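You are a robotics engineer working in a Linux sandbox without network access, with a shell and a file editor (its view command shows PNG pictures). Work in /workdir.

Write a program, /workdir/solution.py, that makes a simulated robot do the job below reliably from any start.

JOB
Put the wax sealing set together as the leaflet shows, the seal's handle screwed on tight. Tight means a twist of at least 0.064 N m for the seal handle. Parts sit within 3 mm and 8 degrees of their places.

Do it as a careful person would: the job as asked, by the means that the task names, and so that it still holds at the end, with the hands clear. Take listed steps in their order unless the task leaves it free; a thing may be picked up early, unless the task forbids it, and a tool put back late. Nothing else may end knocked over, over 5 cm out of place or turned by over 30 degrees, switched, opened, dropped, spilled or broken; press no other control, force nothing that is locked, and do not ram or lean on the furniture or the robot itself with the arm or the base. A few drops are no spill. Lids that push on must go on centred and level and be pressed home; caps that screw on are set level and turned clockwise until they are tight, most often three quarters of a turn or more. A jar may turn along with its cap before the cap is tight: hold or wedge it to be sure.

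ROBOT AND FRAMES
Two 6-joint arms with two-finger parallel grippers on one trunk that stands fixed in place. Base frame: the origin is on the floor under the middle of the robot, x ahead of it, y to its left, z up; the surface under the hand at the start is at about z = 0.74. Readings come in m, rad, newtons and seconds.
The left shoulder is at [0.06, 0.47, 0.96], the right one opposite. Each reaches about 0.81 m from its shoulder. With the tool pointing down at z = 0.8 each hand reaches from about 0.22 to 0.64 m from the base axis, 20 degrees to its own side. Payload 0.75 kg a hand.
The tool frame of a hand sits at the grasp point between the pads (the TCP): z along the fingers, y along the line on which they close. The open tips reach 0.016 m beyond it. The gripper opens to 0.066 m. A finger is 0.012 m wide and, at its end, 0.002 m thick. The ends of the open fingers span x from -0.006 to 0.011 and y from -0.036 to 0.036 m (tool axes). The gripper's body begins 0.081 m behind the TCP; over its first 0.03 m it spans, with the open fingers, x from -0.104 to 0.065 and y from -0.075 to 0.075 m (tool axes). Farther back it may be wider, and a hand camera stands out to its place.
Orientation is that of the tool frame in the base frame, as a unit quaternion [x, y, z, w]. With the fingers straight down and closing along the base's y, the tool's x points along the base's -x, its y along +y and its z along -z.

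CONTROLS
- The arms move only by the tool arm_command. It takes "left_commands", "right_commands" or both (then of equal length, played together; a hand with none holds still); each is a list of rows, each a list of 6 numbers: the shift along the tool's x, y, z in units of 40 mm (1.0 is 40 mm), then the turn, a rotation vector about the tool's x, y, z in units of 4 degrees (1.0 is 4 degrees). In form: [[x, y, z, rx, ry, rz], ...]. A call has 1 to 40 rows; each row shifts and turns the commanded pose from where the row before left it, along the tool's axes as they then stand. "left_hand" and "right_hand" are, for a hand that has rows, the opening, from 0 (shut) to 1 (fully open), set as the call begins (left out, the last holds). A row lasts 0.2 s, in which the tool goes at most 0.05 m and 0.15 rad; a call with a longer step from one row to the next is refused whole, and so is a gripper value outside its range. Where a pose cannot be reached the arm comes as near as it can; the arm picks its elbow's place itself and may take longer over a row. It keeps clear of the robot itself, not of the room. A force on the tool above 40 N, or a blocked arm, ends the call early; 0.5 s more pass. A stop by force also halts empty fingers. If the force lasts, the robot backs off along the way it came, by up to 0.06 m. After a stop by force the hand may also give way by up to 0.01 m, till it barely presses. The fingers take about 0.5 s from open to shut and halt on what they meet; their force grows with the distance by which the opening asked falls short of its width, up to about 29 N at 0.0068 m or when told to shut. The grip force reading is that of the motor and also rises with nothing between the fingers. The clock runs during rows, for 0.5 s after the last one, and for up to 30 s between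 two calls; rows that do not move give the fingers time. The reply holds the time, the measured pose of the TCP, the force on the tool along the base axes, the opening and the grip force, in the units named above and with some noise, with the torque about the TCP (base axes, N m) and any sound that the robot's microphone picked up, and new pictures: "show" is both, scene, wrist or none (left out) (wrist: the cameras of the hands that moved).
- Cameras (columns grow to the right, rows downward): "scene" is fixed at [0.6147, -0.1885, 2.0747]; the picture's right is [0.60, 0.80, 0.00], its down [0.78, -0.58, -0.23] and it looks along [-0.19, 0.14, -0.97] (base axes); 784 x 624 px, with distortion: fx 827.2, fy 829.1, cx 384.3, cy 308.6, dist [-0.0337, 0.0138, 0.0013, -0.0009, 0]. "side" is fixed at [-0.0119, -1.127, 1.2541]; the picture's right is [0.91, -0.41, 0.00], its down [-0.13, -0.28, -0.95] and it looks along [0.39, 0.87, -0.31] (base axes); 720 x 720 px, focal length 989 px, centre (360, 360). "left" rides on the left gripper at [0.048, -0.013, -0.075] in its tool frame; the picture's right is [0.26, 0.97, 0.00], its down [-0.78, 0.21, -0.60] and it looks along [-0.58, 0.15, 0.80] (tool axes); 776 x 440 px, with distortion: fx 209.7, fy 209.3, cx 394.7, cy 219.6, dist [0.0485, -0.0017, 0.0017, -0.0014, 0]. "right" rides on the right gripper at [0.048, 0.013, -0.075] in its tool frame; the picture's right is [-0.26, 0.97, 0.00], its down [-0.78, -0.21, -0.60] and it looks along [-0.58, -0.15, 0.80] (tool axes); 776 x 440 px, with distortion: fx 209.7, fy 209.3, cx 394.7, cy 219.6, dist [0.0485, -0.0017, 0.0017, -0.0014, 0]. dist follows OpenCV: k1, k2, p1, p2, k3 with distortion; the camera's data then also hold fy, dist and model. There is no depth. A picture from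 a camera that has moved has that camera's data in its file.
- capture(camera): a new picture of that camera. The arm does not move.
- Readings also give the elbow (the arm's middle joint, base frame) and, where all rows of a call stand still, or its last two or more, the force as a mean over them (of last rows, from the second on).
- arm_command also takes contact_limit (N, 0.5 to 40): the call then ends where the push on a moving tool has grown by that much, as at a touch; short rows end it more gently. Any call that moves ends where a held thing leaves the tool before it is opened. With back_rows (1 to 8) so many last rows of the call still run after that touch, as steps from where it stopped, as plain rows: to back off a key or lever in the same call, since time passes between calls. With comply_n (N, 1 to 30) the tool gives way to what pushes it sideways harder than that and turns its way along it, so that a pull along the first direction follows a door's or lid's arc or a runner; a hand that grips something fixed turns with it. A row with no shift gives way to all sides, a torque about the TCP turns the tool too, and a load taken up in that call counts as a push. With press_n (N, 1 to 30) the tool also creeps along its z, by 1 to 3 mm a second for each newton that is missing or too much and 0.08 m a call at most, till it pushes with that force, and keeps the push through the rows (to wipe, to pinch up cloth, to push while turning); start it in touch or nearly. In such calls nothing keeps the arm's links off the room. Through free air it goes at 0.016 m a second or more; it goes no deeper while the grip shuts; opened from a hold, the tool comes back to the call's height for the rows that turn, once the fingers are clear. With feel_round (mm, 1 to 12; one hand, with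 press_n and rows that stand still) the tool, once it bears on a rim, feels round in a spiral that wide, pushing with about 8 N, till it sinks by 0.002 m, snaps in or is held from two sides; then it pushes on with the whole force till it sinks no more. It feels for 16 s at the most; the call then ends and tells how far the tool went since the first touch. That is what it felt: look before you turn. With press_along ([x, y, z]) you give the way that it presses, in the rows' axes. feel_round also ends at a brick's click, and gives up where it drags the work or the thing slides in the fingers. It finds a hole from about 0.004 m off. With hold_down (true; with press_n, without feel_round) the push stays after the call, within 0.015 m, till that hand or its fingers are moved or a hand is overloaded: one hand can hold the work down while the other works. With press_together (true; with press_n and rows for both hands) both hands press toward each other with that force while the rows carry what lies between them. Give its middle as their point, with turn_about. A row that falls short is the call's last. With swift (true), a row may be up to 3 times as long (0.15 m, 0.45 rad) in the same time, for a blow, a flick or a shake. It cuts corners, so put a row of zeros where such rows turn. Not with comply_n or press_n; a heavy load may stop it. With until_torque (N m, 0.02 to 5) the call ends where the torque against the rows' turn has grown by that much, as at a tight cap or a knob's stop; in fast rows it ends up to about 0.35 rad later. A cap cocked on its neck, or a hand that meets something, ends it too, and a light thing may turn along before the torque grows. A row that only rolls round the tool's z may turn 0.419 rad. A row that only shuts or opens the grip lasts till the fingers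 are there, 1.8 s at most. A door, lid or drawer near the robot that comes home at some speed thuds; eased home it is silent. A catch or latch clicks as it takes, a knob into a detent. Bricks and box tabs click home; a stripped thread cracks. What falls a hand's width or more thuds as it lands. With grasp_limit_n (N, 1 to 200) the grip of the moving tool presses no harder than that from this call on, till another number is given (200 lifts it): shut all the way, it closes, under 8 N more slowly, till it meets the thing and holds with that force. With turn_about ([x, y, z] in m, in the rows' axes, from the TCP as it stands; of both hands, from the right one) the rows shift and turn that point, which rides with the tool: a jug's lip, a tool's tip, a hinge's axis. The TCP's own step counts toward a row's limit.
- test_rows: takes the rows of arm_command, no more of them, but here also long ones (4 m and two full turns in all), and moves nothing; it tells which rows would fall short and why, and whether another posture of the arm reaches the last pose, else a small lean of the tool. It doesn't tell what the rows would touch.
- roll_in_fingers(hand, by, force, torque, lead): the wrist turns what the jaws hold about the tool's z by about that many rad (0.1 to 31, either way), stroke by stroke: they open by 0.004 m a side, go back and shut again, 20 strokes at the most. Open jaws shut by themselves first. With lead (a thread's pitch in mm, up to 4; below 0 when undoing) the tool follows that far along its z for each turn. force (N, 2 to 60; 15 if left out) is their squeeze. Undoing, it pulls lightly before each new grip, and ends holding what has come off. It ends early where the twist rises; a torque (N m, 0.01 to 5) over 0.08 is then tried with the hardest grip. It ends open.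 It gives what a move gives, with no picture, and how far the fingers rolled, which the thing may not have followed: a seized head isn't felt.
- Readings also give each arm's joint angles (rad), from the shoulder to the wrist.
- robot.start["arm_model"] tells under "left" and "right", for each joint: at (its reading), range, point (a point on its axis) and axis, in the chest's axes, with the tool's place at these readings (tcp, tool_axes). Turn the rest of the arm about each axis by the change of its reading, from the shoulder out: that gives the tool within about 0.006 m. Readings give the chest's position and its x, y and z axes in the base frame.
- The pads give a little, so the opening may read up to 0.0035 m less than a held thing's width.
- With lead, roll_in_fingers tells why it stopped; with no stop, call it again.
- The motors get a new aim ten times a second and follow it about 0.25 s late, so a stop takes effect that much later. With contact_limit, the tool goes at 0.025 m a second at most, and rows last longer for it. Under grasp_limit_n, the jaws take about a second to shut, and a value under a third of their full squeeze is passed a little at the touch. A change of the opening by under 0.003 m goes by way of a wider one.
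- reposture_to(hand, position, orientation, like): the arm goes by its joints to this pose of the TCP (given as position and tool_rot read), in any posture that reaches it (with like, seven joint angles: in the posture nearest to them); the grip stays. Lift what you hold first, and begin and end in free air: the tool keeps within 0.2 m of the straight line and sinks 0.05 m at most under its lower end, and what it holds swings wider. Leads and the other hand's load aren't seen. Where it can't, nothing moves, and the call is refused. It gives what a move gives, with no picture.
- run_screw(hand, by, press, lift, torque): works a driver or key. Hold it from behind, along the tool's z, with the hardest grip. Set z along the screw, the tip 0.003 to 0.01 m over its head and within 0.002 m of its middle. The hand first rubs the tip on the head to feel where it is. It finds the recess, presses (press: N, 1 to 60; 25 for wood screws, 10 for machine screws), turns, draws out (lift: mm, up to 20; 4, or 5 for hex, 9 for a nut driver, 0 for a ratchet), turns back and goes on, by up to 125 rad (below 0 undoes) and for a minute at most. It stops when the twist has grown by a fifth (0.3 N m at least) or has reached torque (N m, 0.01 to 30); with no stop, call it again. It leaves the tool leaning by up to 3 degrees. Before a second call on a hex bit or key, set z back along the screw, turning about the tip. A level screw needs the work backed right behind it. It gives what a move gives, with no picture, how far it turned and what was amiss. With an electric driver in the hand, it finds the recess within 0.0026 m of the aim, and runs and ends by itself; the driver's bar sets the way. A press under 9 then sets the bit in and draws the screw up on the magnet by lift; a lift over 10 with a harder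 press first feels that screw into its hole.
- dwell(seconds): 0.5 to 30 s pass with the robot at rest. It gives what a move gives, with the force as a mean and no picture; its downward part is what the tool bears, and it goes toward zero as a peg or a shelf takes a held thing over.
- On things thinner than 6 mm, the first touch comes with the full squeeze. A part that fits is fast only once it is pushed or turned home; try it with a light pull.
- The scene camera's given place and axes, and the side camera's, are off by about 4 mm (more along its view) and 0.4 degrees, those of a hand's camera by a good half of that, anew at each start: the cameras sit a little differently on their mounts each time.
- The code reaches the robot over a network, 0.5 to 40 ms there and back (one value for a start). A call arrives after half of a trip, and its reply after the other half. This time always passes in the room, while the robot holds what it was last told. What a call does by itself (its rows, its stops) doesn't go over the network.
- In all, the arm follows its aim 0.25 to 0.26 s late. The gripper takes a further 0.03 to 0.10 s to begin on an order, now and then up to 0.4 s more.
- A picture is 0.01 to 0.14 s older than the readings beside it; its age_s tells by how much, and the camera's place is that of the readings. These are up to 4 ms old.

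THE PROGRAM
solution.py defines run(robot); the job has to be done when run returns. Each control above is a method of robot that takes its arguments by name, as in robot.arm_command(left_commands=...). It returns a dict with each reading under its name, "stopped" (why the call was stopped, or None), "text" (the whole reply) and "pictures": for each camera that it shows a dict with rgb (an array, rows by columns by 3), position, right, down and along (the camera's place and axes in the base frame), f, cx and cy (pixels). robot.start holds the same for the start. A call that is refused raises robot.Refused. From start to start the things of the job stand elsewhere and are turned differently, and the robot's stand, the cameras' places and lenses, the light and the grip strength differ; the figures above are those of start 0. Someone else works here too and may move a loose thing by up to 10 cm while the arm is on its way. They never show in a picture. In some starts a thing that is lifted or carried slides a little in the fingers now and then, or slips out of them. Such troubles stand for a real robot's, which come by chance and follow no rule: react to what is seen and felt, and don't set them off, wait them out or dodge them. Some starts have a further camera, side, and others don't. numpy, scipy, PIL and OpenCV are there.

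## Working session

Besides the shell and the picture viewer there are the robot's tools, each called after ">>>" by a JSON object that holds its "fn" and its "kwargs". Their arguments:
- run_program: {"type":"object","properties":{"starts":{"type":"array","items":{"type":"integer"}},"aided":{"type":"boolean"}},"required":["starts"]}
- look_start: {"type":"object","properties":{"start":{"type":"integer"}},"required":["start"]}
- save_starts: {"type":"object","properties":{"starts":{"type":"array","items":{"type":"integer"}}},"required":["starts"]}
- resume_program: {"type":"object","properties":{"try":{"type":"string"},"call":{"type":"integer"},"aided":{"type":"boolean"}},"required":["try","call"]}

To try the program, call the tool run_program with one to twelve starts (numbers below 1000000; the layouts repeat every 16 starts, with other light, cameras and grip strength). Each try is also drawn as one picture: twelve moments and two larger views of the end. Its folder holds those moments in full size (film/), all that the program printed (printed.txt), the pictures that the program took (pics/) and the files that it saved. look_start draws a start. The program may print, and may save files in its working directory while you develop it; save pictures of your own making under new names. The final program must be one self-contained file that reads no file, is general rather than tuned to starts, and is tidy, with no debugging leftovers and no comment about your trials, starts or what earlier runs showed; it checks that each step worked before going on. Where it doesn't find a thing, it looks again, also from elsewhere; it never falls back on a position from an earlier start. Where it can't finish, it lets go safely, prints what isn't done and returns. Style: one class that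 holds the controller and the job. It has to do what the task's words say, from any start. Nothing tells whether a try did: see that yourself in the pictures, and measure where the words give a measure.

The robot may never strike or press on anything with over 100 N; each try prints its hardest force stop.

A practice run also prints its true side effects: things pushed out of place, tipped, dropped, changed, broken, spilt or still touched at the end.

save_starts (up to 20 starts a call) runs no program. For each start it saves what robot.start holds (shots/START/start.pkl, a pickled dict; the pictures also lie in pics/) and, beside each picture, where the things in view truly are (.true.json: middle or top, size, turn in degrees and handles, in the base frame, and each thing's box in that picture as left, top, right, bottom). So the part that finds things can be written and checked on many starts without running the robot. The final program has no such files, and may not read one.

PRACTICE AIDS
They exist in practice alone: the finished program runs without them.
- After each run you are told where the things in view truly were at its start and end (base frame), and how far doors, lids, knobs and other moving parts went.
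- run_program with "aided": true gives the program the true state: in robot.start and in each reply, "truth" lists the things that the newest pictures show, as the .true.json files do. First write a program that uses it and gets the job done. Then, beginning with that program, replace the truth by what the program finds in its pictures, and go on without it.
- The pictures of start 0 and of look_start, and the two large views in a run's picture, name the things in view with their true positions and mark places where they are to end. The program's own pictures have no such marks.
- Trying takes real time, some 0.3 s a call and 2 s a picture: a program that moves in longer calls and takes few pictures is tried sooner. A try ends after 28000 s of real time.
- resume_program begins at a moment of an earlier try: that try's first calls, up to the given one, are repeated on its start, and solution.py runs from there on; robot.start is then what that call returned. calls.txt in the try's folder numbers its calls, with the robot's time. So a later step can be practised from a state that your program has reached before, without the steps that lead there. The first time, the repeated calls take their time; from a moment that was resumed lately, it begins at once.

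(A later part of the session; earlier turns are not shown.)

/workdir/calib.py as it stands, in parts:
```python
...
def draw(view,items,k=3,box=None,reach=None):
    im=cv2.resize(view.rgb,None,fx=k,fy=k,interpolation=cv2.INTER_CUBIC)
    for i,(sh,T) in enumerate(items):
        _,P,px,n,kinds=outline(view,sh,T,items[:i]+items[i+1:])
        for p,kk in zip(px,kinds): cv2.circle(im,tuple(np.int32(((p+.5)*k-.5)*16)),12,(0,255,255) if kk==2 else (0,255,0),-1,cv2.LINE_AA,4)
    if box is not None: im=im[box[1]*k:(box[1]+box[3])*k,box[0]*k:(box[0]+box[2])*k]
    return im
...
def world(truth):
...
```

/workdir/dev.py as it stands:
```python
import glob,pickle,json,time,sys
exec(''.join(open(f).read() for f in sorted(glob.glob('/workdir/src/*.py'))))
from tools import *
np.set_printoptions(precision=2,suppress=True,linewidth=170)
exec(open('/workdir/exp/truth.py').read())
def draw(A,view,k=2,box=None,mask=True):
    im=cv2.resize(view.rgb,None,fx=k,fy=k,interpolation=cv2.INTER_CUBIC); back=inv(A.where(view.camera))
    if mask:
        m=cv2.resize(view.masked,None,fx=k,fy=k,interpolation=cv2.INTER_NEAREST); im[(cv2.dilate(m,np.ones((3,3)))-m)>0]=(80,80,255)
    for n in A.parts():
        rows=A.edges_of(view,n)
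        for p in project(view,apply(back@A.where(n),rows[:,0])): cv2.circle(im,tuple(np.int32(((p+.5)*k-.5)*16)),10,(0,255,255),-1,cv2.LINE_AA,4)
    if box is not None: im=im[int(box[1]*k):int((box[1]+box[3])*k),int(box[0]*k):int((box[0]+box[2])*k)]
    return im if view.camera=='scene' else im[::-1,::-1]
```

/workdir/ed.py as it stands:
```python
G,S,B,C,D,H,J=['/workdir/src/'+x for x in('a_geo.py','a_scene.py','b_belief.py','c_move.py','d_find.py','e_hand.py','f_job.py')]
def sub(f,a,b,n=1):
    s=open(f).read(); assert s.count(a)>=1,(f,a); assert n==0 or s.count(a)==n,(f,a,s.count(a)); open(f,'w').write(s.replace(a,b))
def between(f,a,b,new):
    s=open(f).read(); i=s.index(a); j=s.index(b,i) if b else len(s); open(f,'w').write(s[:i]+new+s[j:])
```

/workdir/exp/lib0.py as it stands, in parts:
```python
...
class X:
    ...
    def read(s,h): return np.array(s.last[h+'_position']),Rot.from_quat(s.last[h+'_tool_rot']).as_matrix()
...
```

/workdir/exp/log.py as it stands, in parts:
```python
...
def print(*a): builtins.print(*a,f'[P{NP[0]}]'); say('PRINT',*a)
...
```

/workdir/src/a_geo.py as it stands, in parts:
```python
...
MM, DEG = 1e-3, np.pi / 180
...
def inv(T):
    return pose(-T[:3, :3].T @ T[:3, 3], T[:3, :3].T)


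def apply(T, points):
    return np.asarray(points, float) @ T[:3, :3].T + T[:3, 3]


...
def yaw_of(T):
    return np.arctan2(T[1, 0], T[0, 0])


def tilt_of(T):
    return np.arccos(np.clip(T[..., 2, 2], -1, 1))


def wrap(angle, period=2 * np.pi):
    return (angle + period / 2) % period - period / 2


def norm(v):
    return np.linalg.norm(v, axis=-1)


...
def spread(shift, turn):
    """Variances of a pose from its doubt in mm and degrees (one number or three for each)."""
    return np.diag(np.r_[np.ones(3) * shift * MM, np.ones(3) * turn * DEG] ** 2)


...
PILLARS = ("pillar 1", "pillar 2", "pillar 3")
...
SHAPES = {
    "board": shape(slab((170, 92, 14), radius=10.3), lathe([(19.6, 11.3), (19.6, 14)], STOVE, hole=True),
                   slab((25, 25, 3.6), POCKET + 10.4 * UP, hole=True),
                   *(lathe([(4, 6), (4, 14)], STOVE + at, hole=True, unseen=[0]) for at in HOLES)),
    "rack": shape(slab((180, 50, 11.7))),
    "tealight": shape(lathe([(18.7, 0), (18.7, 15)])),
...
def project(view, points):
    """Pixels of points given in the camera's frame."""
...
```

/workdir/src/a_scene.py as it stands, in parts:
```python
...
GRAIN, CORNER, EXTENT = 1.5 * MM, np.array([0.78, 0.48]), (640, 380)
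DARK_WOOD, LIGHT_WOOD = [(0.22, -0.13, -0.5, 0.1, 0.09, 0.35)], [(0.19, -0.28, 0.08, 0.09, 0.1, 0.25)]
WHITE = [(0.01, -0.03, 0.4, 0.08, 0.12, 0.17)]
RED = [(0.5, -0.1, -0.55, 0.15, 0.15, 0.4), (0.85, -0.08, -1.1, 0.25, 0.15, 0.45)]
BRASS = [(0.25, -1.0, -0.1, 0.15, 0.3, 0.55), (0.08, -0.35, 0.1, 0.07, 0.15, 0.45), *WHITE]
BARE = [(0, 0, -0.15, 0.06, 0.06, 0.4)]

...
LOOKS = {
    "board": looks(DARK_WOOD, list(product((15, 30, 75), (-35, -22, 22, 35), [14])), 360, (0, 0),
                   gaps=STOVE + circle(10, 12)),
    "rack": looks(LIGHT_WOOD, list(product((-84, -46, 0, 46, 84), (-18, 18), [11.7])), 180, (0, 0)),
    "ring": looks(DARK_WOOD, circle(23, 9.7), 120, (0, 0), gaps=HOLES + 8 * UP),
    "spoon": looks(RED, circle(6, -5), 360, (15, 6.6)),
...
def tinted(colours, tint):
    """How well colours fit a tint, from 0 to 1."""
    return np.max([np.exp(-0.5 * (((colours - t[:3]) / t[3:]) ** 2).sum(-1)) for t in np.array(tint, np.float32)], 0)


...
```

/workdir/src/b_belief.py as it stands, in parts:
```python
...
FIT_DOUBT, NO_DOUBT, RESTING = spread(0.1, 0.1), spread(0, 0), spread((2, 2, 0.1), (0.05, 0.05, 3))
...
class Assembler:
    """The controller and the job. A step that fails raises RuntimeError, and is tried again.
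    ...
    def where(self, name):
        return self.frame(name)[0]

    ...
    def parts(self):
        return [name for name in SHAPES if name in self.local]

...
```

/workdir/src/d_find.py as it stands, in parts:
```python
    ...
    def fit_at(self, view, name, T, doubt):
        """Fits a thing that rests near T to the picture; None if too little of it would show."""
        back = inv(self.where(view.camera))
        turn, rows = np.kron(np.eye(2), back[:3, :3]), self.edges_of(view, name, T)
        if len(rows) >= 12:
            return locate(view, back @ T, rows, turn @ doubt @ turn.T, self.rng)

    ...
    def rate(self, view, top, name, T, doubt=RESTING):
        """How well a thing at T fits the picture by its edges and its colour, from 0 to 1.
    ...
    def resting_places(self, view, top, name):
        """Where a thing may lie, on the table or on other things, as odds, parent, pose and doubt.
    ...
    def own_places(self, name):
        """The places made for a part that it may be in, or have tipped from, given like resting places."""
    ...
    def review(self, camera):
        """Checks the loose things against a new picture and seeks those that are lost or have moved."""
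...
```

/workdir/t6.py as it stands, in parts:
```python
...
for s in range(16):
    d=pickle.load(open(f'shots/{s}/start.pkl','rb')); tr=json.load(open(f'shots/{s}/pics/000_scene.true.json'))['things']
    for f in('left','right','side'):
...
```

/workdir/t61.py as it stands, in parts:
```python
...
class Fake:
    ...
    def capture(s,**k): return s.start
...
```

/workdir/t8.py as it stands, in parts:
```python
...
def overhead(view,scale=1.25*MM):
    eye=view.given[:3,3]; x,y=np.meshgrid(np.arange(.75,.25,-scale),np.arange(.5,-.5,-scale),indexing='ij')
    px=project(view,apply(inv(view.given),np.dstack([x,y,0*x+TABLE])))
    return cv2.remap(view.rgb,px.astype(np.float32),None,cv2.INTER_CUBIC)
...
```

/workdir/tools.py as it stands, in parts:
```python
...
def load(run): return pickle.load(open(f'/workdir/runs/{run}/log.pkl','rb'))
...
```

```bash
cd /workdir && cat src/b_belief.py src/c_move.py
```

```text
# ------------------------------------------------------------------ the controller and the job

# The belief has six numbers for each of these.
BLOCKS = [hand + suffix for hand in SIDES for suffix in (" joints", "", " camera")] + ["scene", *SHAPES]
SLOT = {name: slice(6 * i, 6 * i + 6) for i, name in enumerate(BLOCKS)}
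# Doubts of a pose: of any fit, of a thing at rest, and after what may befall a part or a hand.
FIT_DOUBT, NO_DOUBT, RESTING = spread(0.1, 0.1), spread(0, 0), spread((2, 2, 0.1), (0.05, 0.05, 3))
SHIFTED, SLID = spread((4, 4, 0.3), (0.3, 0.3, 6)), spread((2.5, 0.3, 2.5), (1, 7, 1))
JOLTED, SWAYED = spread(3, 5), spread(3, 0.5)
# Shares of a thing's edges that a picture shows; a faint thing shows only so many of them at best.
ABSENT, FOUND, PLAIN, FAINT = 0.42, 0.55, 0.75, {"tealight": 0.8}
# Room kept on the way, the fingers' play before a grasp and after it, and their opening between strokes (m).
CLEARANCE, PLAY, RELEASE, STROKE_OPENING = 0.016, 0.019, 0.014, 0.04
# How far ahead the hands may go over the table until the leaflet has been seen (m).
BLIND_REACH = 0.59
# Costs in planning: of a joint near its end, and of a pillar stood up on the bare table.
AWKWARD, WOBBLY = 20.0, 2.0
# The twist that counts as firm, twice what the job asks, and the wrist's own share of the reading (N m).
FIRM_TWIST, ROLL_FRICTION = 0.14, 0.03
# How hard the hand bears down on the seal while it turns the handle (N).
PRESS = 6.0


class Assembler:
    """The controller and the job. A step that fails raises RuntimeError, and is tried again.

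    The belief is a tree: local holds each thing's pose in the frame of its parent (a hand, the board, the rack,
    or None for the base), offset the errors of the joints' readings, and cov the doubt about them all.
    aim is what the joints are told, and lag and friction how far they stay behind it.
    """

    def __init__(self, robot):
        self.robot, self.reply = robot, robot.start
        self.rng = np.random.default_rng(0)
        self.local, self.parent = {}, {}
        self.cov = np.zeros((6 * len(BLOCKS),) * 2)
        self.offset = {hand: np.zeros(6) for hand in SIDES}
        self.joints = {hand: self.read_joints(hand) for hand in SIDES}
        self.aim = {hand: self.joints[hand].copy() for hand in SIDES}
        self.lag = {hand: SAG.copy() for hand in SIDES}
        self.friction = {hand: FRICTION.copy() for hand in SIDES}
        self.way = {hand: np.zeros(6) for hand in SIDES}
        self.failed_at = {hand: [] for hand in SIDES}
        for hand in SIDES:
            self.suppose(hand, None, pose(), spread(1, 0.2))
            self.suppose(hand + " camera", hand, MOUNTS[hand], spread(2.3, 0.2))
            self.loosen(hand + " joints", np.diag(np.repeat([1.2, 2.8], 3) * DEG) ** 2)
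        self.suppose("scene", None, make_view(robot.start["pictures"]["scene"]).given, spread((4, 4, 7), 0.4))
        self.calibrated, self.aligned = set(), set()
        self.lost, self.doubted, self.missed, self.left_at = set(SHAPES), set(), [], {}
        self.fumbles, self.turned, self.tight = 0, 0.0, False
        self.clutter, self.ground, self.leaflet = np.zeros((0, 3)), np.zeros((0, 3)), BLIND_REACH

    # -------------------------------------------------------------- the belief

    def suppose(self, name, parent, T, doubt):
        """Forgets what was known of a thing and takes it to be at T in its parent's frame."""
        self.local[name], self.parent[name] = T, parent
        self.cov[SLOT[name]] = self.cov[:, SLOT[name]] = 0
        self.loosen(name, doubt)

    def loosen(self, name, doubt):
        self.cov[SLOT[name], SLOT[name]] += doubt

    def frame(self, name):
        """A thing's pose in the base frame, and how it moves (at the base's origin) with the belief."""
        J = np.zeros((6, len(self.cov)))
        if name is None:
            return pose(), J
        if name in SIDES:
            q = self.joints[name] + self.offset[name]
            outer, J[:, SLOT[name + " joints"]] = forward(name, q)[0], jacobian(name, q, np.zeros(3))
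        else:
            outer, J = self.frame(self.parent[name])
        T = outer @ self.local[name]
        J[:, SLOT[name]] = lever(-T[:3, 3]) @ np.kron(np.eye(2), outer[:3, :3])
        return T, J

    def where(self, name):
        return self.frame(name)[0]

    def relative(self, name, other):
        """A thing's pose in another's frame, and how a step of it there follows from the belief."""
        (T, J), (U, K) = self.frame(name), self.frame(other)
        return inv(U) @ T, np.kron(np.eye(2), U[:3, :3].T) @ lever(T[:3, 3]) @ (J - K)

    def attach(self, name, parent):
        """From now on the thing moves with this parent."""
        change = np.eye(len(self.cov))
        self.local[name], change[SLOT[name]] = self.relative(name, parent)
        self.parent[name], self.cov = parent, change @ self.cov @ change.T

    def relabel(self, name, turn):
        """Gives a part other axes, by a turn that leaves its shape as it is."""
        T, change = self.local[name], np.eye(len(self.cov))
        change[SLOT[name], SLOT[name]] = lever(T[:3, :3] @ turn[:3, 3])
        self.local[name], self.cov = T @ turn, change @ self.cov @ change.T

    def correct(self, name, other, found, information):
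        """Takes in that a thing is at the pose found in another's frame, with that information."""
        total = np.zeros(len(self.cov))
        for _ in range(3):
            T, J = self.relative(name, other)
            gain = self.cov @ J.T
            doubt = J @ gain + FIT_DOUBT
            change = gain @ np.linalg.solve(doubt, gap(T, found) + J @ total) - total
            total += change
            for hand in SIDES:
                self.offset[hand] += change[SLOT[hand + " joints"]]
            for thing in self.local:
                self.local[thing] = nudge(self.local[thing], change[SLOT[thing]])
        self.cov -= gain @ np.linalg.solve(np.eye(6) + information @ doubt, information) @ gain.T
        self.cov = (self.cov + self.cov.T) / 2

    def read_joints(self, hand):
        return backward(hand, pose(self.reply[hand + "_position"],
                                   Rotation.from_quat(self.reply[hand + "_tool_rot"]).as_matrix()))

    def width(self, hand):
        return self.reply[hand + "_grip_width"]

    def note_joints(self, hand, q):
        """The arm has gone to these readings; the farther it went, the less is known of its errors."""
        change = np.abs(q - self.joints[hand])
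        self.joints[hand] = q
        self.loosen(hand + " joints", np.diag(np.minimum(change, 0.6)) * (0.15 * DEG) ** 2)
        kept = np.exp(-change @ [2, 2, 1, 0.5, 0.5, 0.3])
        self.cov[SLOT[hand]] *= kept
        self.cov[:, SLOT[hand]] *= kept
        self.local[hand] = nudge(pose(), kept * gap(pose(), self.local[hand]))
        self.loosen(hand, (1 - kept ** 2) * spread(1, 0.2) + spread(0.1, 0.02))

    # -------------------------------------------------------------- seeing

    def parts(self):
        return [name for name in SHAPES if name in self.local]

    def edges_of(self, view, name, T=None):
        """The edge rows that the view should show of a thing, where it is believed to be or at T."""
        back = inv(self.where(view.camera))
        others = [(SHAPES[other], back @ self.where(other)) for other in self.parts() if other != name]
        return outline(view, SHAPES[name], back @ (self.where(name) if T is None else T), others)

    def measure(self, view, name, rows, extra=NO_DOUBT):
        """Fits a thing's edge rows to the picture, within the belief's doubt and an extra one (its or the hand's)."""
        T, J = self.relative(name, view.camera)
        loose = self.parent[view.camera] if extra is SWAYED else name
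        fit = locate(view, T, rows, J @ self.cov @ J.T + J[:, SLOT[loose]] @ extra @ J[:, SLOT[loose]].T, self.rng)
        fit.loose, fit.extra, fit.share = loose, extra, fit.share / FAINT.get(name, 1)
        return fit

    def accept(self, view, name, fit):
        self.loosen(fit.loose, fit.extra)
        self.correct(name, view.camera, fit.pose, fit.information)

    def turn_ring(self, view):
        """Only its three small holes tell how the ring is turned, so all turns are tried."""
        T, turns = self.relative("ring", view.camera)[0], np.arange(-60, 60) * DEG
        scores = edge_scores(view, np.array([T @ flat(0, 0, 0, turn) for turn in turns]), RING_HOLES, 1)
        if scores.max() > 1.15 * scores[np.abs(turns) < 2.5 * DEG].max() + 0.01:
            self.local["ring"] = self.local["ring"] @ flat(0, 0, 0, turns[scores.argmax()])

    def topple_head(self, view, fit):
        """Tries all the ways in which a fallen head may lie; gives a plainly better fit, or else this one."""
        camera, centre = self.where(view.camera), LOOKS["head"].patches.mean(0)
        eye, middle, doubt = camera[:3, 3], apply(camera @ fit.pose, centre), spread((2.5, 2.5, 0.5), (1, 1, 8))
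        best, spot = fit, eye + (middle - eye) * (eye[2] - TABLE) / (eye[2] - middle[2])
        for rest, yaw in product(LOOKS["head"].rests, np.arange(0, 360, 20) * DEG):
            anchor = apply(rest, centre)
            T = flat(*lifted(spot, eye, anchor[2])[:2], TABLE, yaw) @ pose(anchor * [-1, -1, 0]) @ rest
            best = max(best, self.fit_at(view, "head", T, doubt) or best, key=lambda fit: fit.share)
        if best.share < max(0.7, fit.share + 0.1):
            return fit
        self.suppose("head", None, camera @ best.pose, doubt)
        return self.measure(view, "head", self.edges_of(view, "head"))

    def turn_head(self, view):
        """Only its stud tells which way the head faces if it lies on its side, so both ways are tried."""
        T, flip = self.where("head"), pose(12 * MM * UP, rot((np.pi, 0, 0)))

        def share(U):
            rows = self.edges_of(view, "head", U)
            stud, seen = rows[rows[:, 0, 2] > 12.5 * MM], inv(self.where(view.camera)) @ U
            return locate(view, seen, stud, spread(0.5, 1), self.rng).share if len(stud) > 3 else 0.65

        if self.parent["head"] is None and abs(T[2, 2]) < 0.3 and share(T @ flip) > share(T) + 0.25:
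            self.relabel("head", flip)

    def take_in(self, view, needed=()):
        """Matches every part that the view shows enough of, the plainest first; gives those found.

        A needed part that fits poorly is sought more widely. A part on the board that does not show is doubted.
        """
        counts = {name: len(self.edges_of(view, name)) for name in self.parts()}
        found = []
        for name in sorted(counts, key=counts.get, reverse=True):
            if counts[name] < 20 or len(rows := self.edges_of(view, name)) < 20:
                continue
            fit = self.measure(view, name, rows)
            moved, upset = SLID if self.parent[name] in SIDES else SHIFTED, JOLTED if name in PARTS else SWAYED
            searches = [(NO_DOUBT, PLAIN, FOUND), (moved, 0.9, 0.6), (upset, 0.7, 0.7), (5 * moved, 0.7, PLAIN)]
            for extra, below, least in searches:
                if name in needed and fit.share < below:
                    wider = self.measure(view, name, rows, extra)
                    fit = wider if wider.share > max(fit.share + max(0.08, 12 / len(rows)), least) else fit
            fallen = name in needed and name in self.left_at and self.parent[name] is None
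            if name == "head" and fallen and fit.share < PLAIN:
                fit = self.topple_head(view, fit)
            if fit.share >= (FOUND if name in needed else PLAIN):
                self.accept(view, name, fit)
                if name == "ring" and name in needed:
                    self.turn_ring(view)
                if name == "head" and name in needed:
                    self.turn_head(view)
                self.doubted.discard(name)
                found.append(name)
            elif fit.share < ABSENT and len(rows) > 50 and self.parent[name] == "board":
                self.doubted.add(name)
        return found

    def find_fingers(self, view, hand):
        """Finds how the camera sits on the hand from the fingers' edges."""
        ends = both_fingers(FINGER_EDGES, self.width(hand)).reshape(-1, 2, 3)
        rows = np.array([(a + t * (b - a), unit(b - a), 0 * a) for a, b in ends for t in np.linspace(0, 1, 20)])
        fit = self.measure(view, hand, rows)
        if fit.share >= PLAIN:
            self.accept(view, hand, fit)
            self.calibrated.add(hand)

    def capture(self, camera):
        """A new view, taken at rest: the scene camera's with the arms masked, or a hand's with its fingers masked."""
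        self.take_reply(self.robot.dwell(seconds=0.5))
        view = make_view(self.robot.capture(camera=camera)["pictures"][camera])
        view.camera = camera + " camera" * (camera in SIDES)
        if camera in SIDES:
            self.note_joints(camera, backward(camera, view.given @ inv(MOUNTS[camera])))
            if camera not in self.calibrated:
                self.find_fingers(view, camera)
            for finger in apply(inv(self.local[view.camera]), both_fingers(FINGER, self.width(camera))):
                for k in range(len(finger) - 1):
                    mask_hull(view, finger[k:k + 2], 3)
        for hand in SIDES if camera == "scene" else ():
            back, joints = inv(self.where(camera)), forward(hand, self.joints[hand])[1]
            for box in [*HOUSING, *both_fingers(FINGER, self.width(hand))]:
                mask_hull(view, apply(back @ self.where(hand), box), 7)
            for link in (joints[1:3], joints[2:4], np.array([joints[4], apply(self.where(hand), -0.13 * UP)])):
                mask_hull(view, apply(back, link), 42)
        return view

    def look(self, hand, *needed, wanted=()):
        """Takes a picture with a hand's camera into the belief; it has to show the needed parts."""
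        if name := self.held(hand):
            if not self.holds(hand, name):
                raise RuntimeError(f"the {name} has slipped from the fingers")
            self.loosen(name, spread(0.15, 0.3))
        found = self.take_in(self.capture(hand), {*needed, *wanted})
        if missing := set(needed) - set(found):
            raise self.loss("not where it should be", *missing)
        return found

    def loss(self, trouble, *names):
        """Counts these things as lost, notes where they were missed, and gives the error to raise."""
        self.lost.update(names)
        self.missed += [(name, apply(self.where(name), LOOKS[name].patches.mean(0))[:2]) for name in names]
        return RuntimeError(f"{trouble}: {', '.join(sorted(names))}")

    # -------------------------------------------------------------- moving

    def send(self, hand, aims, still=0, **options):
        """Plays joint aims as rows."""
        rows, T = [], forward(hand, self.aim[hand])[0]
        for q in aims:
            U = forward(hand, q)[0]
            step = gap(T, U)
            count = int(max(norm(step[:3]) / 0.045, norm(step[3:]) / 0.14)) + 1
            for _ in range(count):
                rows.append((np.r_[step[:3] @ T[:3, :3] / 0.04, step[3:] @ T[:3, :3] / (4 * DEG)] / count).tolist())
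                T = nudge(T, step / count)
            self.aim[hand] = q
        rows += [[0.0] * 6] * still
        for start in range(0, len(rows), 40):
            self.take_reply(self.robot.arm_command(**{hand + "_commands": rows[start:start + 40]}, **options))
            if why := self.reply["stopped"]:
                self.anchor(hand)
                raise RuntimeError(why)

    def take_reply(self, reply):
        self.reply = reply
        for hand in SIDES:
            self.note_joints(hand, self.read_joints(hand))

    def anchor(self, hand):
        """After a stop the commanded pose is unknown: commands the pose where the arm stands."""
        self.aim[hand] = self.joints[hand] + self.lag[hand]
        T = forward(hand, self.aim[hand])[0]
        self.take_reply(self.robot.reposture_to(hand=hand, position=T[:3, 3].tolist(),
                                                orientation=Rotation.from_matrix(T[:3, :3]).as_quat().tolist()))

    def follow(self, hand, path, still=0, push=0.0, since=None, **options):
        """Goes through these joint readings, leading each joint by its friction, and pushing down by so many newtons.

        A first row takes up the friction, where the arm stands or at the readings since. With a push the shoulder
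        is led up only where it plainly has to rise. Without one, the lag and the shoulder's friction are learned
        from where the arm comes to rest.
        """
        aims, last = [], self.joints[hand] if since is None else since
        for q in path:
            change = q - last + np.array([0, 0.25e-3, 0, 0, 0, 0]) * push
            self.way[hand] = np.where(np.abs(change) > 2e-4, np.sign(change), self.way[hand])
            load = push * jacobian(hand, q, apply(forward(hand, q)[0], TIP))[2]
            lead = self.lag[hand] + self.friction[hand] * self.way[hand] - load / STIFFNESS
            aims += [last + lead] * (len(path) > 1 and not aims) + [q + lead]
            last = q
        self.send(hand, aims, still, **options)
        if not push:
            short = 0.8 * (last - self.joints[hand])
            friction, way = self.friction[hand], self.way[hand]
            wider = np.clip(friction[1] + short[1] * way[1] / 2, 0.01, 0.028) - friction[1]
            friction[1] += wider
            short[1] -= wider * way[1]
            self.lag[hand] = np.clip(self.lag[hand] + short, SAG - MOST_LAG, SAG + MOST_LAG)

    def readings_for(self, hand, T):
        """What the joints read when the tool truly is at T."""
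        return backward(hand, T @ inv(self.local[hand])) - self.offset[hand]

    def glide(self, hand, goal, pace=0.015, **options):
        """Takes the tool along a straight line, by pace a row."""
        T = self.where(hand)
        step = gap(T, goal)
        count = int(max(norm(step[:3]), 0.2 * norm(step[3:])) / pace) + 1
        shares = np.arange(1, count + 1) / count
        self.follow(hand, [self.within_reach(hand, nudge(T, step * share)) for share in shares], **options)

    def miss(self, hand, goal, point):
        """The step that takes a point of the tool to where it is with the tool at goal."""
        return gap(self.where(hand) @ pose(point), goal @ pose(point))

    def creep(self, hand, miss, point):
        """One small step by miss at a point of the tool, sparing the shoulder a reversal where it can."""
        weights = 1 / np.array([0.3 * MM] * 2 + [1.5 * MM] + [0.5 * DEG] * 3)
        q = self.joints[hand]
        J = jacobian(hand, q + self.offset[hand], apply(self.where(hand), point)) * weights[:, None]
        for _ in range(2):
            step = np.linalg.solve(J.T @ J + np.eye(6) / 0.02 ** 2, J.T @ (miss * weights))
            J = J * ((step * self.way[hand] > 0) | (np.abs(step) > 0.3 * FRICTION))
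        if step[2] < 0 and q[2] + step[2] < STRETCHED:
            raise RuntimeError(f"the {hand} arm is at the end of its reach")
        self.follow(hand, [q + step])

    def settle(self, hand, goal, point=TIP, across=0.6, height=2.0, turn=1.0):
        """Creeps until a point of the tool is within these bounds (mm, degrees) of its place at goal, or is blocked."""
        for _ in range(8):
            miss = self.miss(hand, goal, point)
            if miss[2] < -5 * MM and self.reply[hand + "_contact_force"][2] > 12:
                break
            if norm(miss[:2]) < across * MM and abs(miss[2]) < height * MM and norm(miss[3:]) < turn * DEG:
                break
            self.creep(hand, 0.7 * miss, point)

    def grip(self, hand, width):
        """Opens or shuts the fingers to a width."""
        self.send(hand, [], 4, **{hand + "_hand": float(np.clip(width / JAW, 0, 1))})

    # -------------------------------------------------------------- keeping clear

    def held(self, hand):
        return next((name for name in self.parts() if self.parent[name] == hand), None)

    def obstacles(self, *without):
        """Points on everything that stands on the table."""
        skins = [apply(self.where(name), SHAPES[name].skin) for name in self.parts()
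                 if name not in without and self.parent[name] not in SIDES]
        return np.concatenate([self.clutter, *skins])

    def room(self, T, width, obstacles):
        """How far the hand at T keeps from the obstacles, the table and the leaflet, beyond a margin."""
        corners = np.concatenate([both_fingers(FINGER, width).reshape(-1, 3), HOUSING.reshape(-1, 3)])
        points = apply(T, corners)
        behind = (self.leaflet - points[:, 0]) * np.cos(LEAFLET_LEAN) + (points[:, 2] - TABLE) * np.sin(LEAFLET_LEAN)
        room = np.min(np.minimum(points[:, 2] - TABLE, behind - 4 * MM) - 0.06 * norm(corners - TIP))
        near = apply(inv(T), obstacles[norm(obstacles - T[:3, 3]) < 0.2])
        return min(room, np.min(-depth_in_hand(near, width) - 0.06 * norm(near - TIP), initial=1.0))

    def travel(self, hand, goal, width=None):
        """Goes up, over and down to goal, as low as is safe for the hand and what it holds."""
        name, obstacles = self.held(hand), self.obstacles()
        start, wide = self.where(hand), max(self.width(hand), width or 0)

        def clear(q):
            T = forward(hand, q + self.offset[hand])[0]
            room = self.room(T, wide, obstacles)
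            if name:
                U = T @ self.local[name]
                room = min(room, apply(U, SHAPES[name].skin)[:, 2].min() - TABLE - 0.01,
                           -depth_in(SHAPES[name], apply(inv(U), obstacles)).max())
            return room

        ways = []
        for level in min(start[2, 3], goal[2, 3]) + np.arange(0, 0.2, 0.012):
            ends = [self.within_reach(hand, raised(T, max(0, level - T[2, 3]))) for T in (start, goal)]
            count = int(np.max(np.abs(ends[1] - ends[0]) / [0.04, 0.04, 0.08, 0.1, 0.1, 0.13])) + 2
            ways.append((min(map(clear, np.linspace(*ends, 2 * count))), level, ends, count))
            if ways[-1][0] > CLEARANCE:
                break
        _, level, path, count = max(ways, key=lambda way: way[0])
        if level > start[2, 3] + 0.003:
            self.glide(hand, raised(start, level - start[2, 3]))
        opening = {} if width is None else {hand + "_hand": min(width / JAW, 1.0)}
        ease = np.sin(np.linspace(0, np.pi / 2, int(1.3 * count) + 1)[1:]) ** 2
        self.follow(hand, path[0] + ease[:, None] * (path[-1] - path[0]), 1, **opening)
        if level > goal[2, 3] + 0.003:
            self.glide(hand, goal, still=1)

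    def within_reach(self, hand, T):
        """The joint readings for T, drawn in toward the shoulder if the arm would be stretched."""
        out = (T[:3, 3] - HAND * T[:3, 2] - shoulder(hand)) * [1, 1, 0]
        for _ in range(30):
            q = self.readings_for(hand, T)
            if q[2] >= STRETCHED:
                break
            T = nudge(T, np.r_[-0.002 * unit(out), 0, 0, 0])
        return q

    def strain(self, hand, T, margin=0.0):
        """How awkward poses are for an arm; infinite out of reach.

        Those near the trunk or within margin of a joint's end count heavily, and those like one at which a step
        failed count somewhat.
        """
        q = self.readings_for(hand, T)
        strain = (np.maximum([0, 0, 1, 0, 0.6, 0] - q, 0) ** 2 @ [0, 0, 6, 0, 3, 0] + q ** 2 @ [0, 0, 0, 0.25, 0, 0.06]
                  + 1.5 * (np.pi - tilt_of(T)) ** 2)
        for U in self.failed_at[hand]:
            alike = np.clip((T[..., :3, :3] * U[:3, :3]).sum((-1, -2)) - 2.5, 0, None)
            strain = strain + 3 * alike * (norm(T[..., :2, 3] - U[:2, 3]) < 0.04)
        slack = np.minimum((q - LOW) * [1, 1, 1, 1, 2, 1], 10 * (HIGH - q)).min(-1)
        cramped = (slack < margin) | (norm(T[..., :2, 3] - HAND * T[..., :2, 2]) < TRUNK)
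        return np.where(slack < 0, np.inf, strain + AWKWARD * cramped)

    def park(self, hand, ahead=0.26):
        """Takes a hand out of the other's way and out of the scene camera's view of the work."""
        tip = (0.38, 0.3 * SIDES[hand], 0.87) if self.held(hand) else (ahead, (0.72 - ahead) * SIDES[hand], 0.97)
        goal = pointing(tip, (ahead - 0.22) * SIDES[hand], 0)
        if norm(self.where(hand)[:3, 3] - goal[:3, 3]) > 0.06:
            self.travel(hand, goal)

    def view_from(self, hand, point, distance):
        """Brings a hand's camera to bear on a point about that far beyond the fingertips; gives whether it could."""
        self.park(OTHER[hand])
        obstacles = self.obstacles()
        for away, lean in product(distance + np.array([0, 0.04, 0.08]), np.arange(5, 60, 5) * DEG):
            T = pointing(point, bearing(hand, point), lean) @ pose((-0.02, 0, -away))
            if self.strain(hand, T) < np.inf and self.room(T, JAW, obstacles) > 0.03:
                self.travel(hand, T, None if self.held(hand) else JAW)
                return True
        return False
```

```bash
cd /workdir && export OMP_NUM_THREADS=1 OPENBLAS_NUM_THREADS=1 && cat > t62.py <<'E'
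from t61 import *
for s in range(int(sys.argv[1]),int(sys.argv[2])):
    st=pickle.load(open(f'shots/{s}/start.pkl','rb')); A=Assembler(Fake(st)); t=time.time()
    try: A.review('scene')
    except Exception as e: print(s,'ERR',repr(e)); continue
    W=world(json.load(open(f'shots/{s}/pics/000_scene.true.json'))['things']); bad=[]
    for n in A.parts():
        if n in A.lost: continue
        c=[W[m] for m in W if m==n or (n in PILLARS and m.startswith('pillar'))]
        T=A.where(n); U=min(c,key=lambda U:norm(U[:2,3]-T[:2,3])); d=norm(U[:2,3]-T[:2,3])
        per=LOOKS[n].period; dy=abs(wrap(yaw_of(T)-yaw_of(U),per))/DEG if per and n!='ring' else 0
        if d>0.03 or dy>12 or tilt_of(T)>.3: bad.append((n,round(d*1e3),round(dy),round(tilt_of(T)/DEG)))
    print(s,'%.0fs'%(time.time()-t),'lost',sorted(A.lost),'BAD' if bad else '',bad,flush=True)
E
(timeout 500 python t62.py 1000 1050 > v/t62a.txt &) ; timeout 500 python t62.py 1050 1100 > v/t62b.txt; sleep 20; cat v/t62a.txt v/t62b.txt | wc -l; grep -h -E 'BAD|ERR' v/t62a.txt v/t62b.txt
```

```text
97
1009 8s lost ['head', 'ring', 'tealight'] BAD [('board', 4, 179, 0)]
1010 10s lost ['head', 'pillar 3'] BAD [('rack', 494, 90, 0)]
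1013 8s lost ['ring', 'spoon', 'tealight'] BAD [('board', 4, 180, 0)]
1016 9s lost ['board'] BAD [('spoon', 2, 19, 6)]
1018 10s lost ['ring', 'tealight'] BAD [('pillar 3', 10, 0, 26)]
1020 10s lost ['rack', 'spoon'] BAD [('pillar 3', 80, 0, 49)]
1037 14s lost ['head', 'pillar 2', 'pillar 3'] BAD [('rack', 388, 74, 0)]
1040 11s lost [] BAD [('pillar 3', 45, 0, 0), ('spoon', 1, 59, 6)]
1053 11s lost [] BAD [('handle', 390, 0, 0)]
1064 9s lost [] BAD [('head', 510, 38, 0)]
1073 10s lost [] BAD [('head', 128, 6, 0)]
1083 8s lost ['head'] BAD [('spoon', 5, 79, 7)]
1093 9s lost ['ring', 'spoon'] BAD [('board', 5, 180, 0)]
1094 9s lost ['head', 'ring'] BAD [('spoon', 9, 177, 3)]
1096 10s lost ['head', 'ring', 'tealight'] BAD [('handle', 340, 0, 0)]Traceback (most recent call last):
  File "/workdir/t62.py", line 10, in <module>
    T=A.where(n); U=min(c,key=lambda U:norm(U[:2,3]-T[:2,3])); d=norm(U[:2,3]-T[:2,3])
                    ~~~^^^^^^^^^^^^^^^^^^^^^^^^^^^^^^^^^^^^^^
ValueError: min() iterable argument is empty
```

```bash
cd /workdir && export OMP_NUM_THREADS=1 OPENBLAS_NUM_THREADS=1 && cat > t63.py <<'E'
from t61 import *
import re,ast
for line in open('v/t62a.txt').read().splitlines()+open('v/t62b.txt').read().splitlines():
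    s=int(line.split()[0]); lost=ast.literal_eval(re.search(r'lost (\[.*?\])',line).group(1)); bad=ast.literal_eval(line[line.rindex('['):])
    st=pickle.load(open(f'shots/{s}/start.pkl','rb')); A=Assembler(Fake(st)); v=A.capture('scene')
    W=world(json.load(open(f'shots/{s}/pics/000_scene.true.json'))['things']); free={}
    for n,T in W.items():
        px=np.rint(project(v,apply(inv(v.given)@T,SHAPES[n].skin))).astype(int)
        px=np.clip(px,0,[783,623]); free[n]=1-(v.masked[px[:,1],px[:,0]]>0).mean()
    out=[]
    for n,k in [(n,'lost') for n in lost]+[(b[0],'BAD') for b in bad]:
        f=min([free[m] for m in free if m.startswith('pillar')]+[0]*(sum(m.startswith('pillar') for m in free)<3)) if n in PILLARS else free.get(n,0)
        if f>0.6: out.append((k,n,round(f,2)))
    if out: print(s,out)
E
python t63.py
```

```text
1017 [('lost', 'pillar 2', np.float64(0.76)), ('lost', 'pillar 3', np.float64(0.76))]
1024 [('lost', 'head', np.float64(1.0))]
1040 [('BAD', 'spoon', np.float64(0.7))]
1043 [('lost', 'pillar 2', np.float64(0.71)), ('lost', 'pillar 3', np.float64(0.71))]
1064 [('BAD', 'head', np.float64(1.0))]
1069 [('lost', 'head', np.float64(1.0))]
1082 [('lost', 'head', np.float64(0.64))]
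1088 [('lost', 'rack', np.float64(0.67))]
```

```bash
cd /workdir && export OMP_NUM_THREADS=1 OPENBLAS_NUM_THREADS=1 && cat > t64.py <<'E'
from t61 import *
ims=[]
for s in (1024,1064,1069):
    st=pickle.load(open(f'shots/{s}/start.pkl','rb')); A=Assembler(Fake(st)); A.review('scene'); v=A.capture('scene'); top=overhead(v,A.where('scene'))
    W=world(json.load(open(f'shots/{s}/pics/000_scene.true.json'))['things']); name='head'
    px=np.rint(project(v,apply(inv(v.given),W[name][:3,3]))).astype(int)
    im=np.pad(v.rgb,((60,60),(60,60),(0,0)))[px[1]:px[1]+120,px[0]:px[0]+120]; ims.append(cv2.resize(im,None,fx=4,fy=4,interpolation=cv2.INTER_CUBIC))
    A.lost.add(name); A.local.pop(name,None); print(s,W[name][:3,3]*1e3,A.lost)
    rated=[(odds*A.rate(v,top,name,A.where(p)@T,RESTING if p else d),odds,p,T,d) for odds,p,T,d in [*A.own_places(name),*A.resting_places(v,top,name)]]
    for sc,o,p,T,d in sorted(rated,key=lambda r:-r[0]):
        if sc>.15 or norm(T[:2,3]-W[name][:2,3])<.03:
            fit=A.fit_at(v,name,T,d); px=np.rint(project(top,apply(inv(top.given)@T,LOOKS[name].patches))).astype(int)
            print('  %.2f odds %.2f share %.2f'%(sc,o,fit.share if fit else -1),(T[:3,3]*1e3).round(),top.colours[px[:,1],px[:,0]].mean(0),top.rgb[px[:,1],px[:,0]].mean(0))
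cv2.imwrite('v/heads.png',np.hstack(ims)[...,::-1])
E
python t64.py
```

```text
1024 [ 457. -146.  740.] {'head'}
  0.28 odds 1.00 share 0.81 [ 451. -152.  740.] [-0.04 -0.29  0.46] [255.   239.5  147.25]
  0.25 odds 0.87 share 0.69 [ 471. -330.  740.] [ 0.17 -0.25 -0.05] [189.38 141.38  89.12]
  0.24 odds 0.88 share 0.69 [ 495. -330.  740.] [ 0.18 -0.27 -0.08] [183.25 136.62  84.25]
  0.23 odds 0.85 share 0.70 [ 448. -330.  740.] [ 0.18 -0.26 -0.07] [186.62 138.88  87.25]
  0.20 odds 0.84 share 0.66 [ 594. -329.  740.] [ 0.19 -0.27 -0.11] [179.38 132.12  81.88]
  0.18 odds 0.87 share 0.62 [ 540. -330.  740.] [ 0.18 -0.28 -0.09] [183.25 135.5   83.5 ]
  0.16 odds 0.69 share 0.64 [ 330. -330.  740.] [ 0.17 -0.27 -0.11] [177.   132.5   82.25]
1064 [400. 122. 740.] {'head'}
  0.31 odds 1.00 share 0.75 [ 471. -381.  740.] [ 0.17 -0.23  0.09] [240.5  190.38 134.12]
  0.26 odds 1.00 share 0.71 [ 496. -381.  740.] [ 0.18 -0.24  0.06] [236.38 185.88 128.62]
  0.21 odds 1.00 share 0.70 [ 541. -381.  740.] [ 0.19 -0.25  0.06] [237.38 185.88 127.38]
  0.19 odds 0.95 share 0.59 [ 330. -381.  740.] [ 0.17 -0.23  0.05] [231.  183.5 128.5]
  0.18 odds 0.90 share 0.64 [ 306. -381.  740.] [ 0.19 -0.25 -0.03] [217.   169.   116.12]
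  0.17 odds 1.00 share 0.54 [ 383. -381.  740.] [ 0.17 -0.23  0.07] [236.75 187.75 132.25]
1069 [490. -54. 740.] {'head'}
  0.25 odds 1.00 share 0.86 [493. -57. 740.] [-0.04 -0.47  0.48] [254.38 245.88 131.75]
  0.20 odds 1.00 share 0.59 [ 554. -274.  740.] [ 0.18 -0.27 -0.  ] [193.88 148.75  96.75]
  0.18 odds 1.00 share 0.57 [ 597. -276.  740.] [ 0.19 -0.29 -0.02] [192.25 146.38  94.38]
  0.16 odds 0.70 share 0.77 [483. 373. 740.] [ 0.21 -0.26 -0.33] [140.12 103.38  68.  ]
  0.16 odds 0.90 share 0.60 [ 441. -274.  740.] [ 0.18 -0.26 -0.04] [185.88 142.62  93.88]
  0.15 odds 0.50 share 0.60 [566. 467. 740.] [ 0.19 -0.75 -0.38] [135.88  99.12  31.88]
```

View /workdir/v/heads.png

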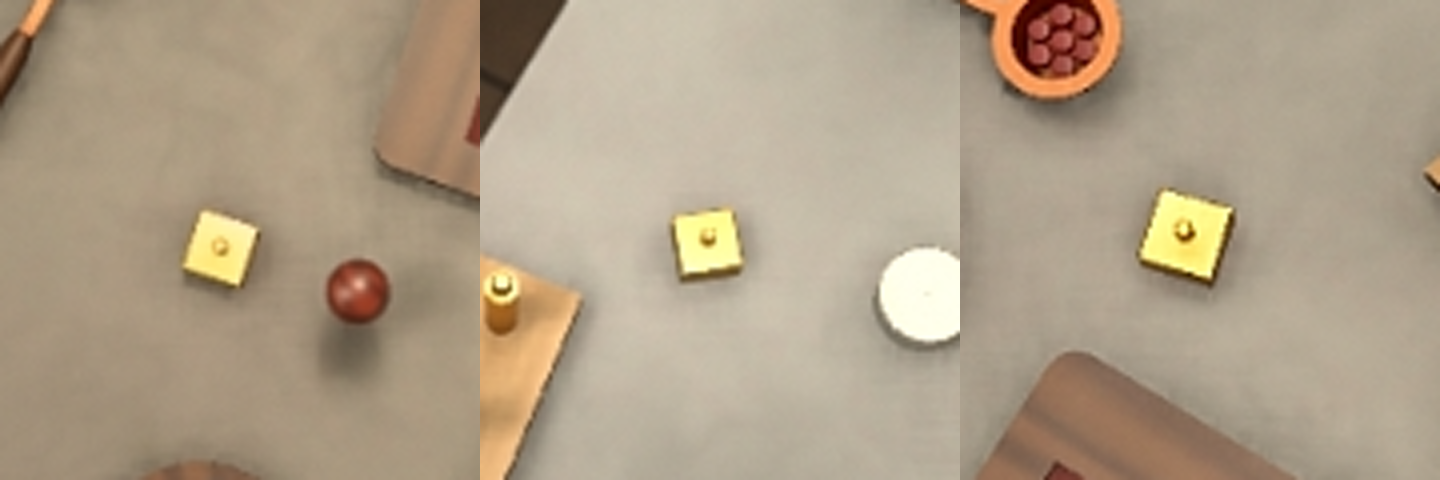

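```bash
cd /workdir && export OMP_NUM_THREADS=1 OPENBLAS_NUM_THREADS=1 && cat > t65.py <<'E'
from t61 import *
import os
res={}
for s in list(range(36))+list(range(1000,1100)):
    st=pickle.load(open(f'shots/{s}/start.pkl','rb')); A=Assembler(Fake(st)); v=A.capture('scene'); top=overhead(v,A.where('scene'))
    W=world(json.load(open(f'shots/{s}/pics/000_scene.true.json'))['things'])
    for n,T in W.items():
        if n not in LOOKS: continue
        px=np.clip(np.rint(project(v,apply(inv(v.given)@T,SHAPES[n].skin))).astype(int),0,[783,623])
        if (v.masked[px[:,1],px[:,0]]>0).mean()>0.02 or n in PILLARS: continue
        fit=A.fit_at(v,n,T,spread((7,7,.1),(.05,.05,1)))
        if fit is None: continue
        U=A.where('scene')@fit.pose
        px=np.clip(np.rint(project(top,apply(inv(top.given)@U,LOOKS[n].patches))).astype(int),0,np.array(EXTENT)-1)
        res.setdefault(n,[]).append((s,fit.share,top.colours[px[:,1],px[:,0]]))
pickle.dump(res,open('v/colours.pkl','wb'))
E
time python t65.py; cat > t66.py <<'E'
from t61 import *
res=pickle.load(open('v/colours.pkl','rb'))
for n,L in res.items():
    sc=[(sh**2*np.sqrt(tinted(c,LOOKS[n].tint).mean()),s,sh,c.mean(0)) for s,sh,c in L]; sc.sort(key=lambda r:r[0])
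    print(n,len(L),'median %.2f'%sc[len(sc)//2][0])
    for r in sc[:7 if n=='head' else 3]: print('    %.2f'%r[0],r[1],'share %.2f'%r[2],r[3])
E
python t66.py
```

```text
board 72 median 0.74
    0.31 1024 share 0.78 [ 0.12 -0.07 -0.14]
    0.36 1002 share 0.84 [ 0.12 -0.05 -0.18]
    0.38 1005 share 0.70 [ 0.17 -0.08 -0.31]
tealight 93 median 0.78
    0.46 31 share 0.74 [ 0.04 -0.08  0.51]
    0.46 1023 share 0.74 [-0.05 -0.01  0.46]
    0.47 0 share 0.85 [-0.03  0.09  0.3 ]
ring 64 median 0.80
    0.55 9 share 0.93 [ 0.15 -0.08 -0.16]
    0.57 1056 share 0.96 [ 0.3  -0.23 -0.55]
    0.59 1080 share 0.84 [ 0.18 -0.1  -0.29]
head 65 median 0.66
    0.19 1064 share 0.68 [-0.04 -0.33  0.34]
    0.24 1086 share 0.64 [ 0.13 -0.72  0.31]
    0.28 1069 share 0.92 [-0.05 -0.45  0.49]
    0.28 1005 share 0.81 [ 0.04 -0.77  0.36]
    0.29 1024 share 0.81 [-0.04 -0.29  0.46]
    0.30 0 share 0.73 [-0.03 -0.21  0.3 ]
    0.33 30 share 0.78 [ 0.11 -0.75  0.42]
handle 100 median 0.73
    0.43 1055 share 0.76 [ 0.42 -0.07 -0.45]
    0.46 1057 share 0.75 [ 0.46 -0.09 -0.33]
    0.50 3 share 0.80 [ 0.58 -0.16 -0.96]
rack 73 median 0.88
    0.51 1080 share 0.81 [ 0.2  -0.3  -0.11]
    0.58 34 share 0.81 [ 0.2  -0.29  0.01]
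    0.67 1074 share 0.91 [ 0.2  -0.31 -0.01]
spoon 51 median 0.84
    0.72 16 share 0.92 [ 0.93 -0.03 -1.13]
    0.72 1014 share 0.95 [ 0.96 -0.04 -1.28]
    0.72 1050 share 0.92 [ 0.96 -0.05 -1.19]
real	0m24.452s
user	0m22.493s
sys	0m1.167s
```

```bash
cd /workdir && export OMP_NUM_THREADS=1 OPENBLAS_NUM_THREADS=1 && python - <<'E'
from ed import *
sub(S,'''DARK_WOOD, LIGHT_WOOD = [(0.22, -0.13, -0.5, 0.1, 0.09, 0.35)], [(0.19, -0.28, 0.08, 0.09, 0.1, 0.25)]
''','''DARK_WOOD = [(0.22, -0.13, -0.5, 0.1, 0.09, 0.35), (0.14, -0.08, -0.2, 0.04, 0.05, 0.15)]
LIGHT_WOOD = [(0.19, -0.28, 0.08, 0.09, 0.1, 0.25)]
''')
sub(S,'''BRASS = [(0.25, -1.0, -0.1, 0.15, 0.3, 0.55), (0.08, -0.35, 0.1, 0.07, 0.15, 0.45), *WHITE]
''','''BRASS = [(0.25, -1.0, -0.1, 0.15, 0.3, 0.55), (0.08, -0.35, 0.1, 0.07, 0.15, 0.45), (0.02, -0.5, 0.4, 0.09, 0.25, 0.15),
         *WHITE]
''')
E
python t66.py | head -20
sed -i 's/        T=A.where(n); U=min(c/        if not c: continue\n        T=A.where(n); U=min(c/' t62.py
cp v/t62a.txt v/t62a_old.txt; cp v/t62b.txt v/t62b_old.txt
(timeout 560 python t62.py 1000 1050 > v/t62a.txt &) ; timeout 560 python t62.py 1050 1100 > v/t62b.txt; sleep 5;  grep -h -E 'BAD|ERR' v/t62a.txt v/t62b.txt
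```

```text
board 72 median 0.80
    0.42 1005 share 0.70 [ 0.17 -0.08 -0.31]
    0.49 1024 share 0.78 [ 0.12 -0.07 -0.14]
    0.54 1002 share 0.84 [ 0.12 -0.05 -0.18]
tealight 93 median 0.78
    0.46 31 share 0.74 [ 0.04 -0.08  0.51]
    0.46 1023 share 0.74 [-0.05 -0.01  0.46]
    0.47 0 share 0.85 [-0.03  0.09  0.3 ]
ring 64 median 0.81
    0.57 1056 share 0.96 [ 0.3  -0.23 -0.55]
    0.59 1080 share 0.84 [ 0.18 -0.1  -0.29]
    0.64 1049 share 0.98 [ 0.3  -0.22 -0.5 ]
head 65 median 0.70
    0.25 1086 share 0.64 [ 0.13 -0.72  0.31]
    0.34 1064 share 0.68 [-0.04 -0.33  0.34]
    0.35 0 share 0.73 [-0.03 -0.21  0.3 ]
    0.39 1081 share 0.70 [ 0.17 -0.83  0.19]
    0.40 15 share 0.66 [-0.01 -0.05  0.34]
    0.41 20 share 0.79 [ 0.15 -0.76  0.3 ]
    0.42 30 share 0.78 [ 0.11 -0.75  0.42]
1009 8s lost ['head', 'ring', 'tealight'] BAD [('board', 4, 179, 0)]
1010 11s lost ['head', 'pillar 3'] BAD [('rack', 494, 90, 0)]
1012 9s lost [] BAD [('pillar 3', 48, 0, 0)]
1013 8s lost ['ring', 'spoon', 'tealight'] BAD [('board', 4, 180, 0)]
1016 8s lost ['board'] BAD [('spoon', 2, 19, 6)]
1020 11s lost ['rack', 'spoon'] BAD [('pillar 3', 80, 0, 49)]
1037 11s lost ['head', 'pillar 3'] BAD [('rack', 378, 74, 0)]
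1040 11s lost ['pillar 3'] BAD [('spoon', 1, 59, 6)]
1053 8s lost [] BAD [('handle', 390, 0, 0)]
1073 8s lost [] BAD [('head', 128, 5, 0)]
1083 8s lost ['head'] BAD [('pillar 3', 304, 0, 0), ('spoon', 5, 79, 7)]
1092 9s lost ['board', 'spoon', 'tealight'] BAD [('rack', 521, 4, 0)]
1093 8s lost ['ring', 'spoon'] BAD [('board', 5, 180, 0)]
1094 9s lost ['head', 'ring'] BAD [('spoon', 9, 176, 1)]
```

```bash
cd /workdir && export OMP_NUM_THREADS=1 OPENBLAS_NUM_THREADS=1 && sleep 20; cat v/t62a.txt v/t62b.txt | wc -l; python t63.py
```

```text
100
1012 [('BAD', 'pillar 3', np.float64(1.0))]
1017 [('lost', 'pillar 2', np.float64(0.76)), ('lost', 'pillar 3', np.float64(0.76))]
1040 [('BAD', 'spoon', np.float64(0.7))]
1043 [('lost', 'pillar 2', np.float64(0.71)), ('lost', 'pillar 3', np.float64(0.71))]
1088 [('lost', 'rack', np.float64(0.67))]
1092 [('BAD', 'rack', np.float64(0.64))]
```

```bash
cd /workdir && export OMP_NUM_THREADS=1 OPENBLAS_NUM_THREADS=1 && cat > t67.py <<'E'
from t61 import *
s=int(sys.argv[1])
st=pickle.load(open(f'shots/{s}/start.pkl','rb')); A=Assembler(Fake(st)); A.review('scene'); v=A.capture('scene'); top=overhead(v,A.where('scene'))
W=world(json.load(open(f'shots/{s}/pics/000_scene.true.json'))['things'])
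for n in W: print('true',n,(W[n][:3,3]*1e3).round(),round(yaw_of(W[n])/DEG))
for n in A.parts(): print(n,A.parent[n],(A.where(n)[:3,3]*1e3).round(),round(yaw_of(A.where(n))/DEG))
px=np.rint(project(v,apply(inv(v.given),W['rack'][:3,3]))).astype(int)
cv2.imwrite('v/x.png',draw(A,v,4,(px[0]-110,px[1]-100,220,200))[...,::-1])
E
python t67.py 1012
```

```text
true board [535. -53. 740.] -90
true tealight [525. 273. 740.] -83
true pillar 1 [426. 162. 745.] -96
true pillar 2 [420. 116. 745.] -96
true pillar 3 [415.  70. 745.] -96
true ring [ 466. -229.  740.] -19
true spoon [ 352. -128.  755.] -90
true head [ 554. -259.  740.] 141
true handle [345.  72. 740.] 11
true rack [418.  93. 740.] -96
board None [537. -54. 740.] -89
rack None [421.  90. 740.] 83
tealight None [528. 271. 740.] 0
pillar 1 rack [418.  68. 745.] 83
pillar 2 rack [423. 113. 745.] 83
pillar 3 rack [413.  22. 745.] 83
ring None [ 468. -230.  740.] 101
spoon None [ 355. -130.  755.] -90
head None [ 556. -260.  740.] 52
handle None [348.  70. 740.] 0
```

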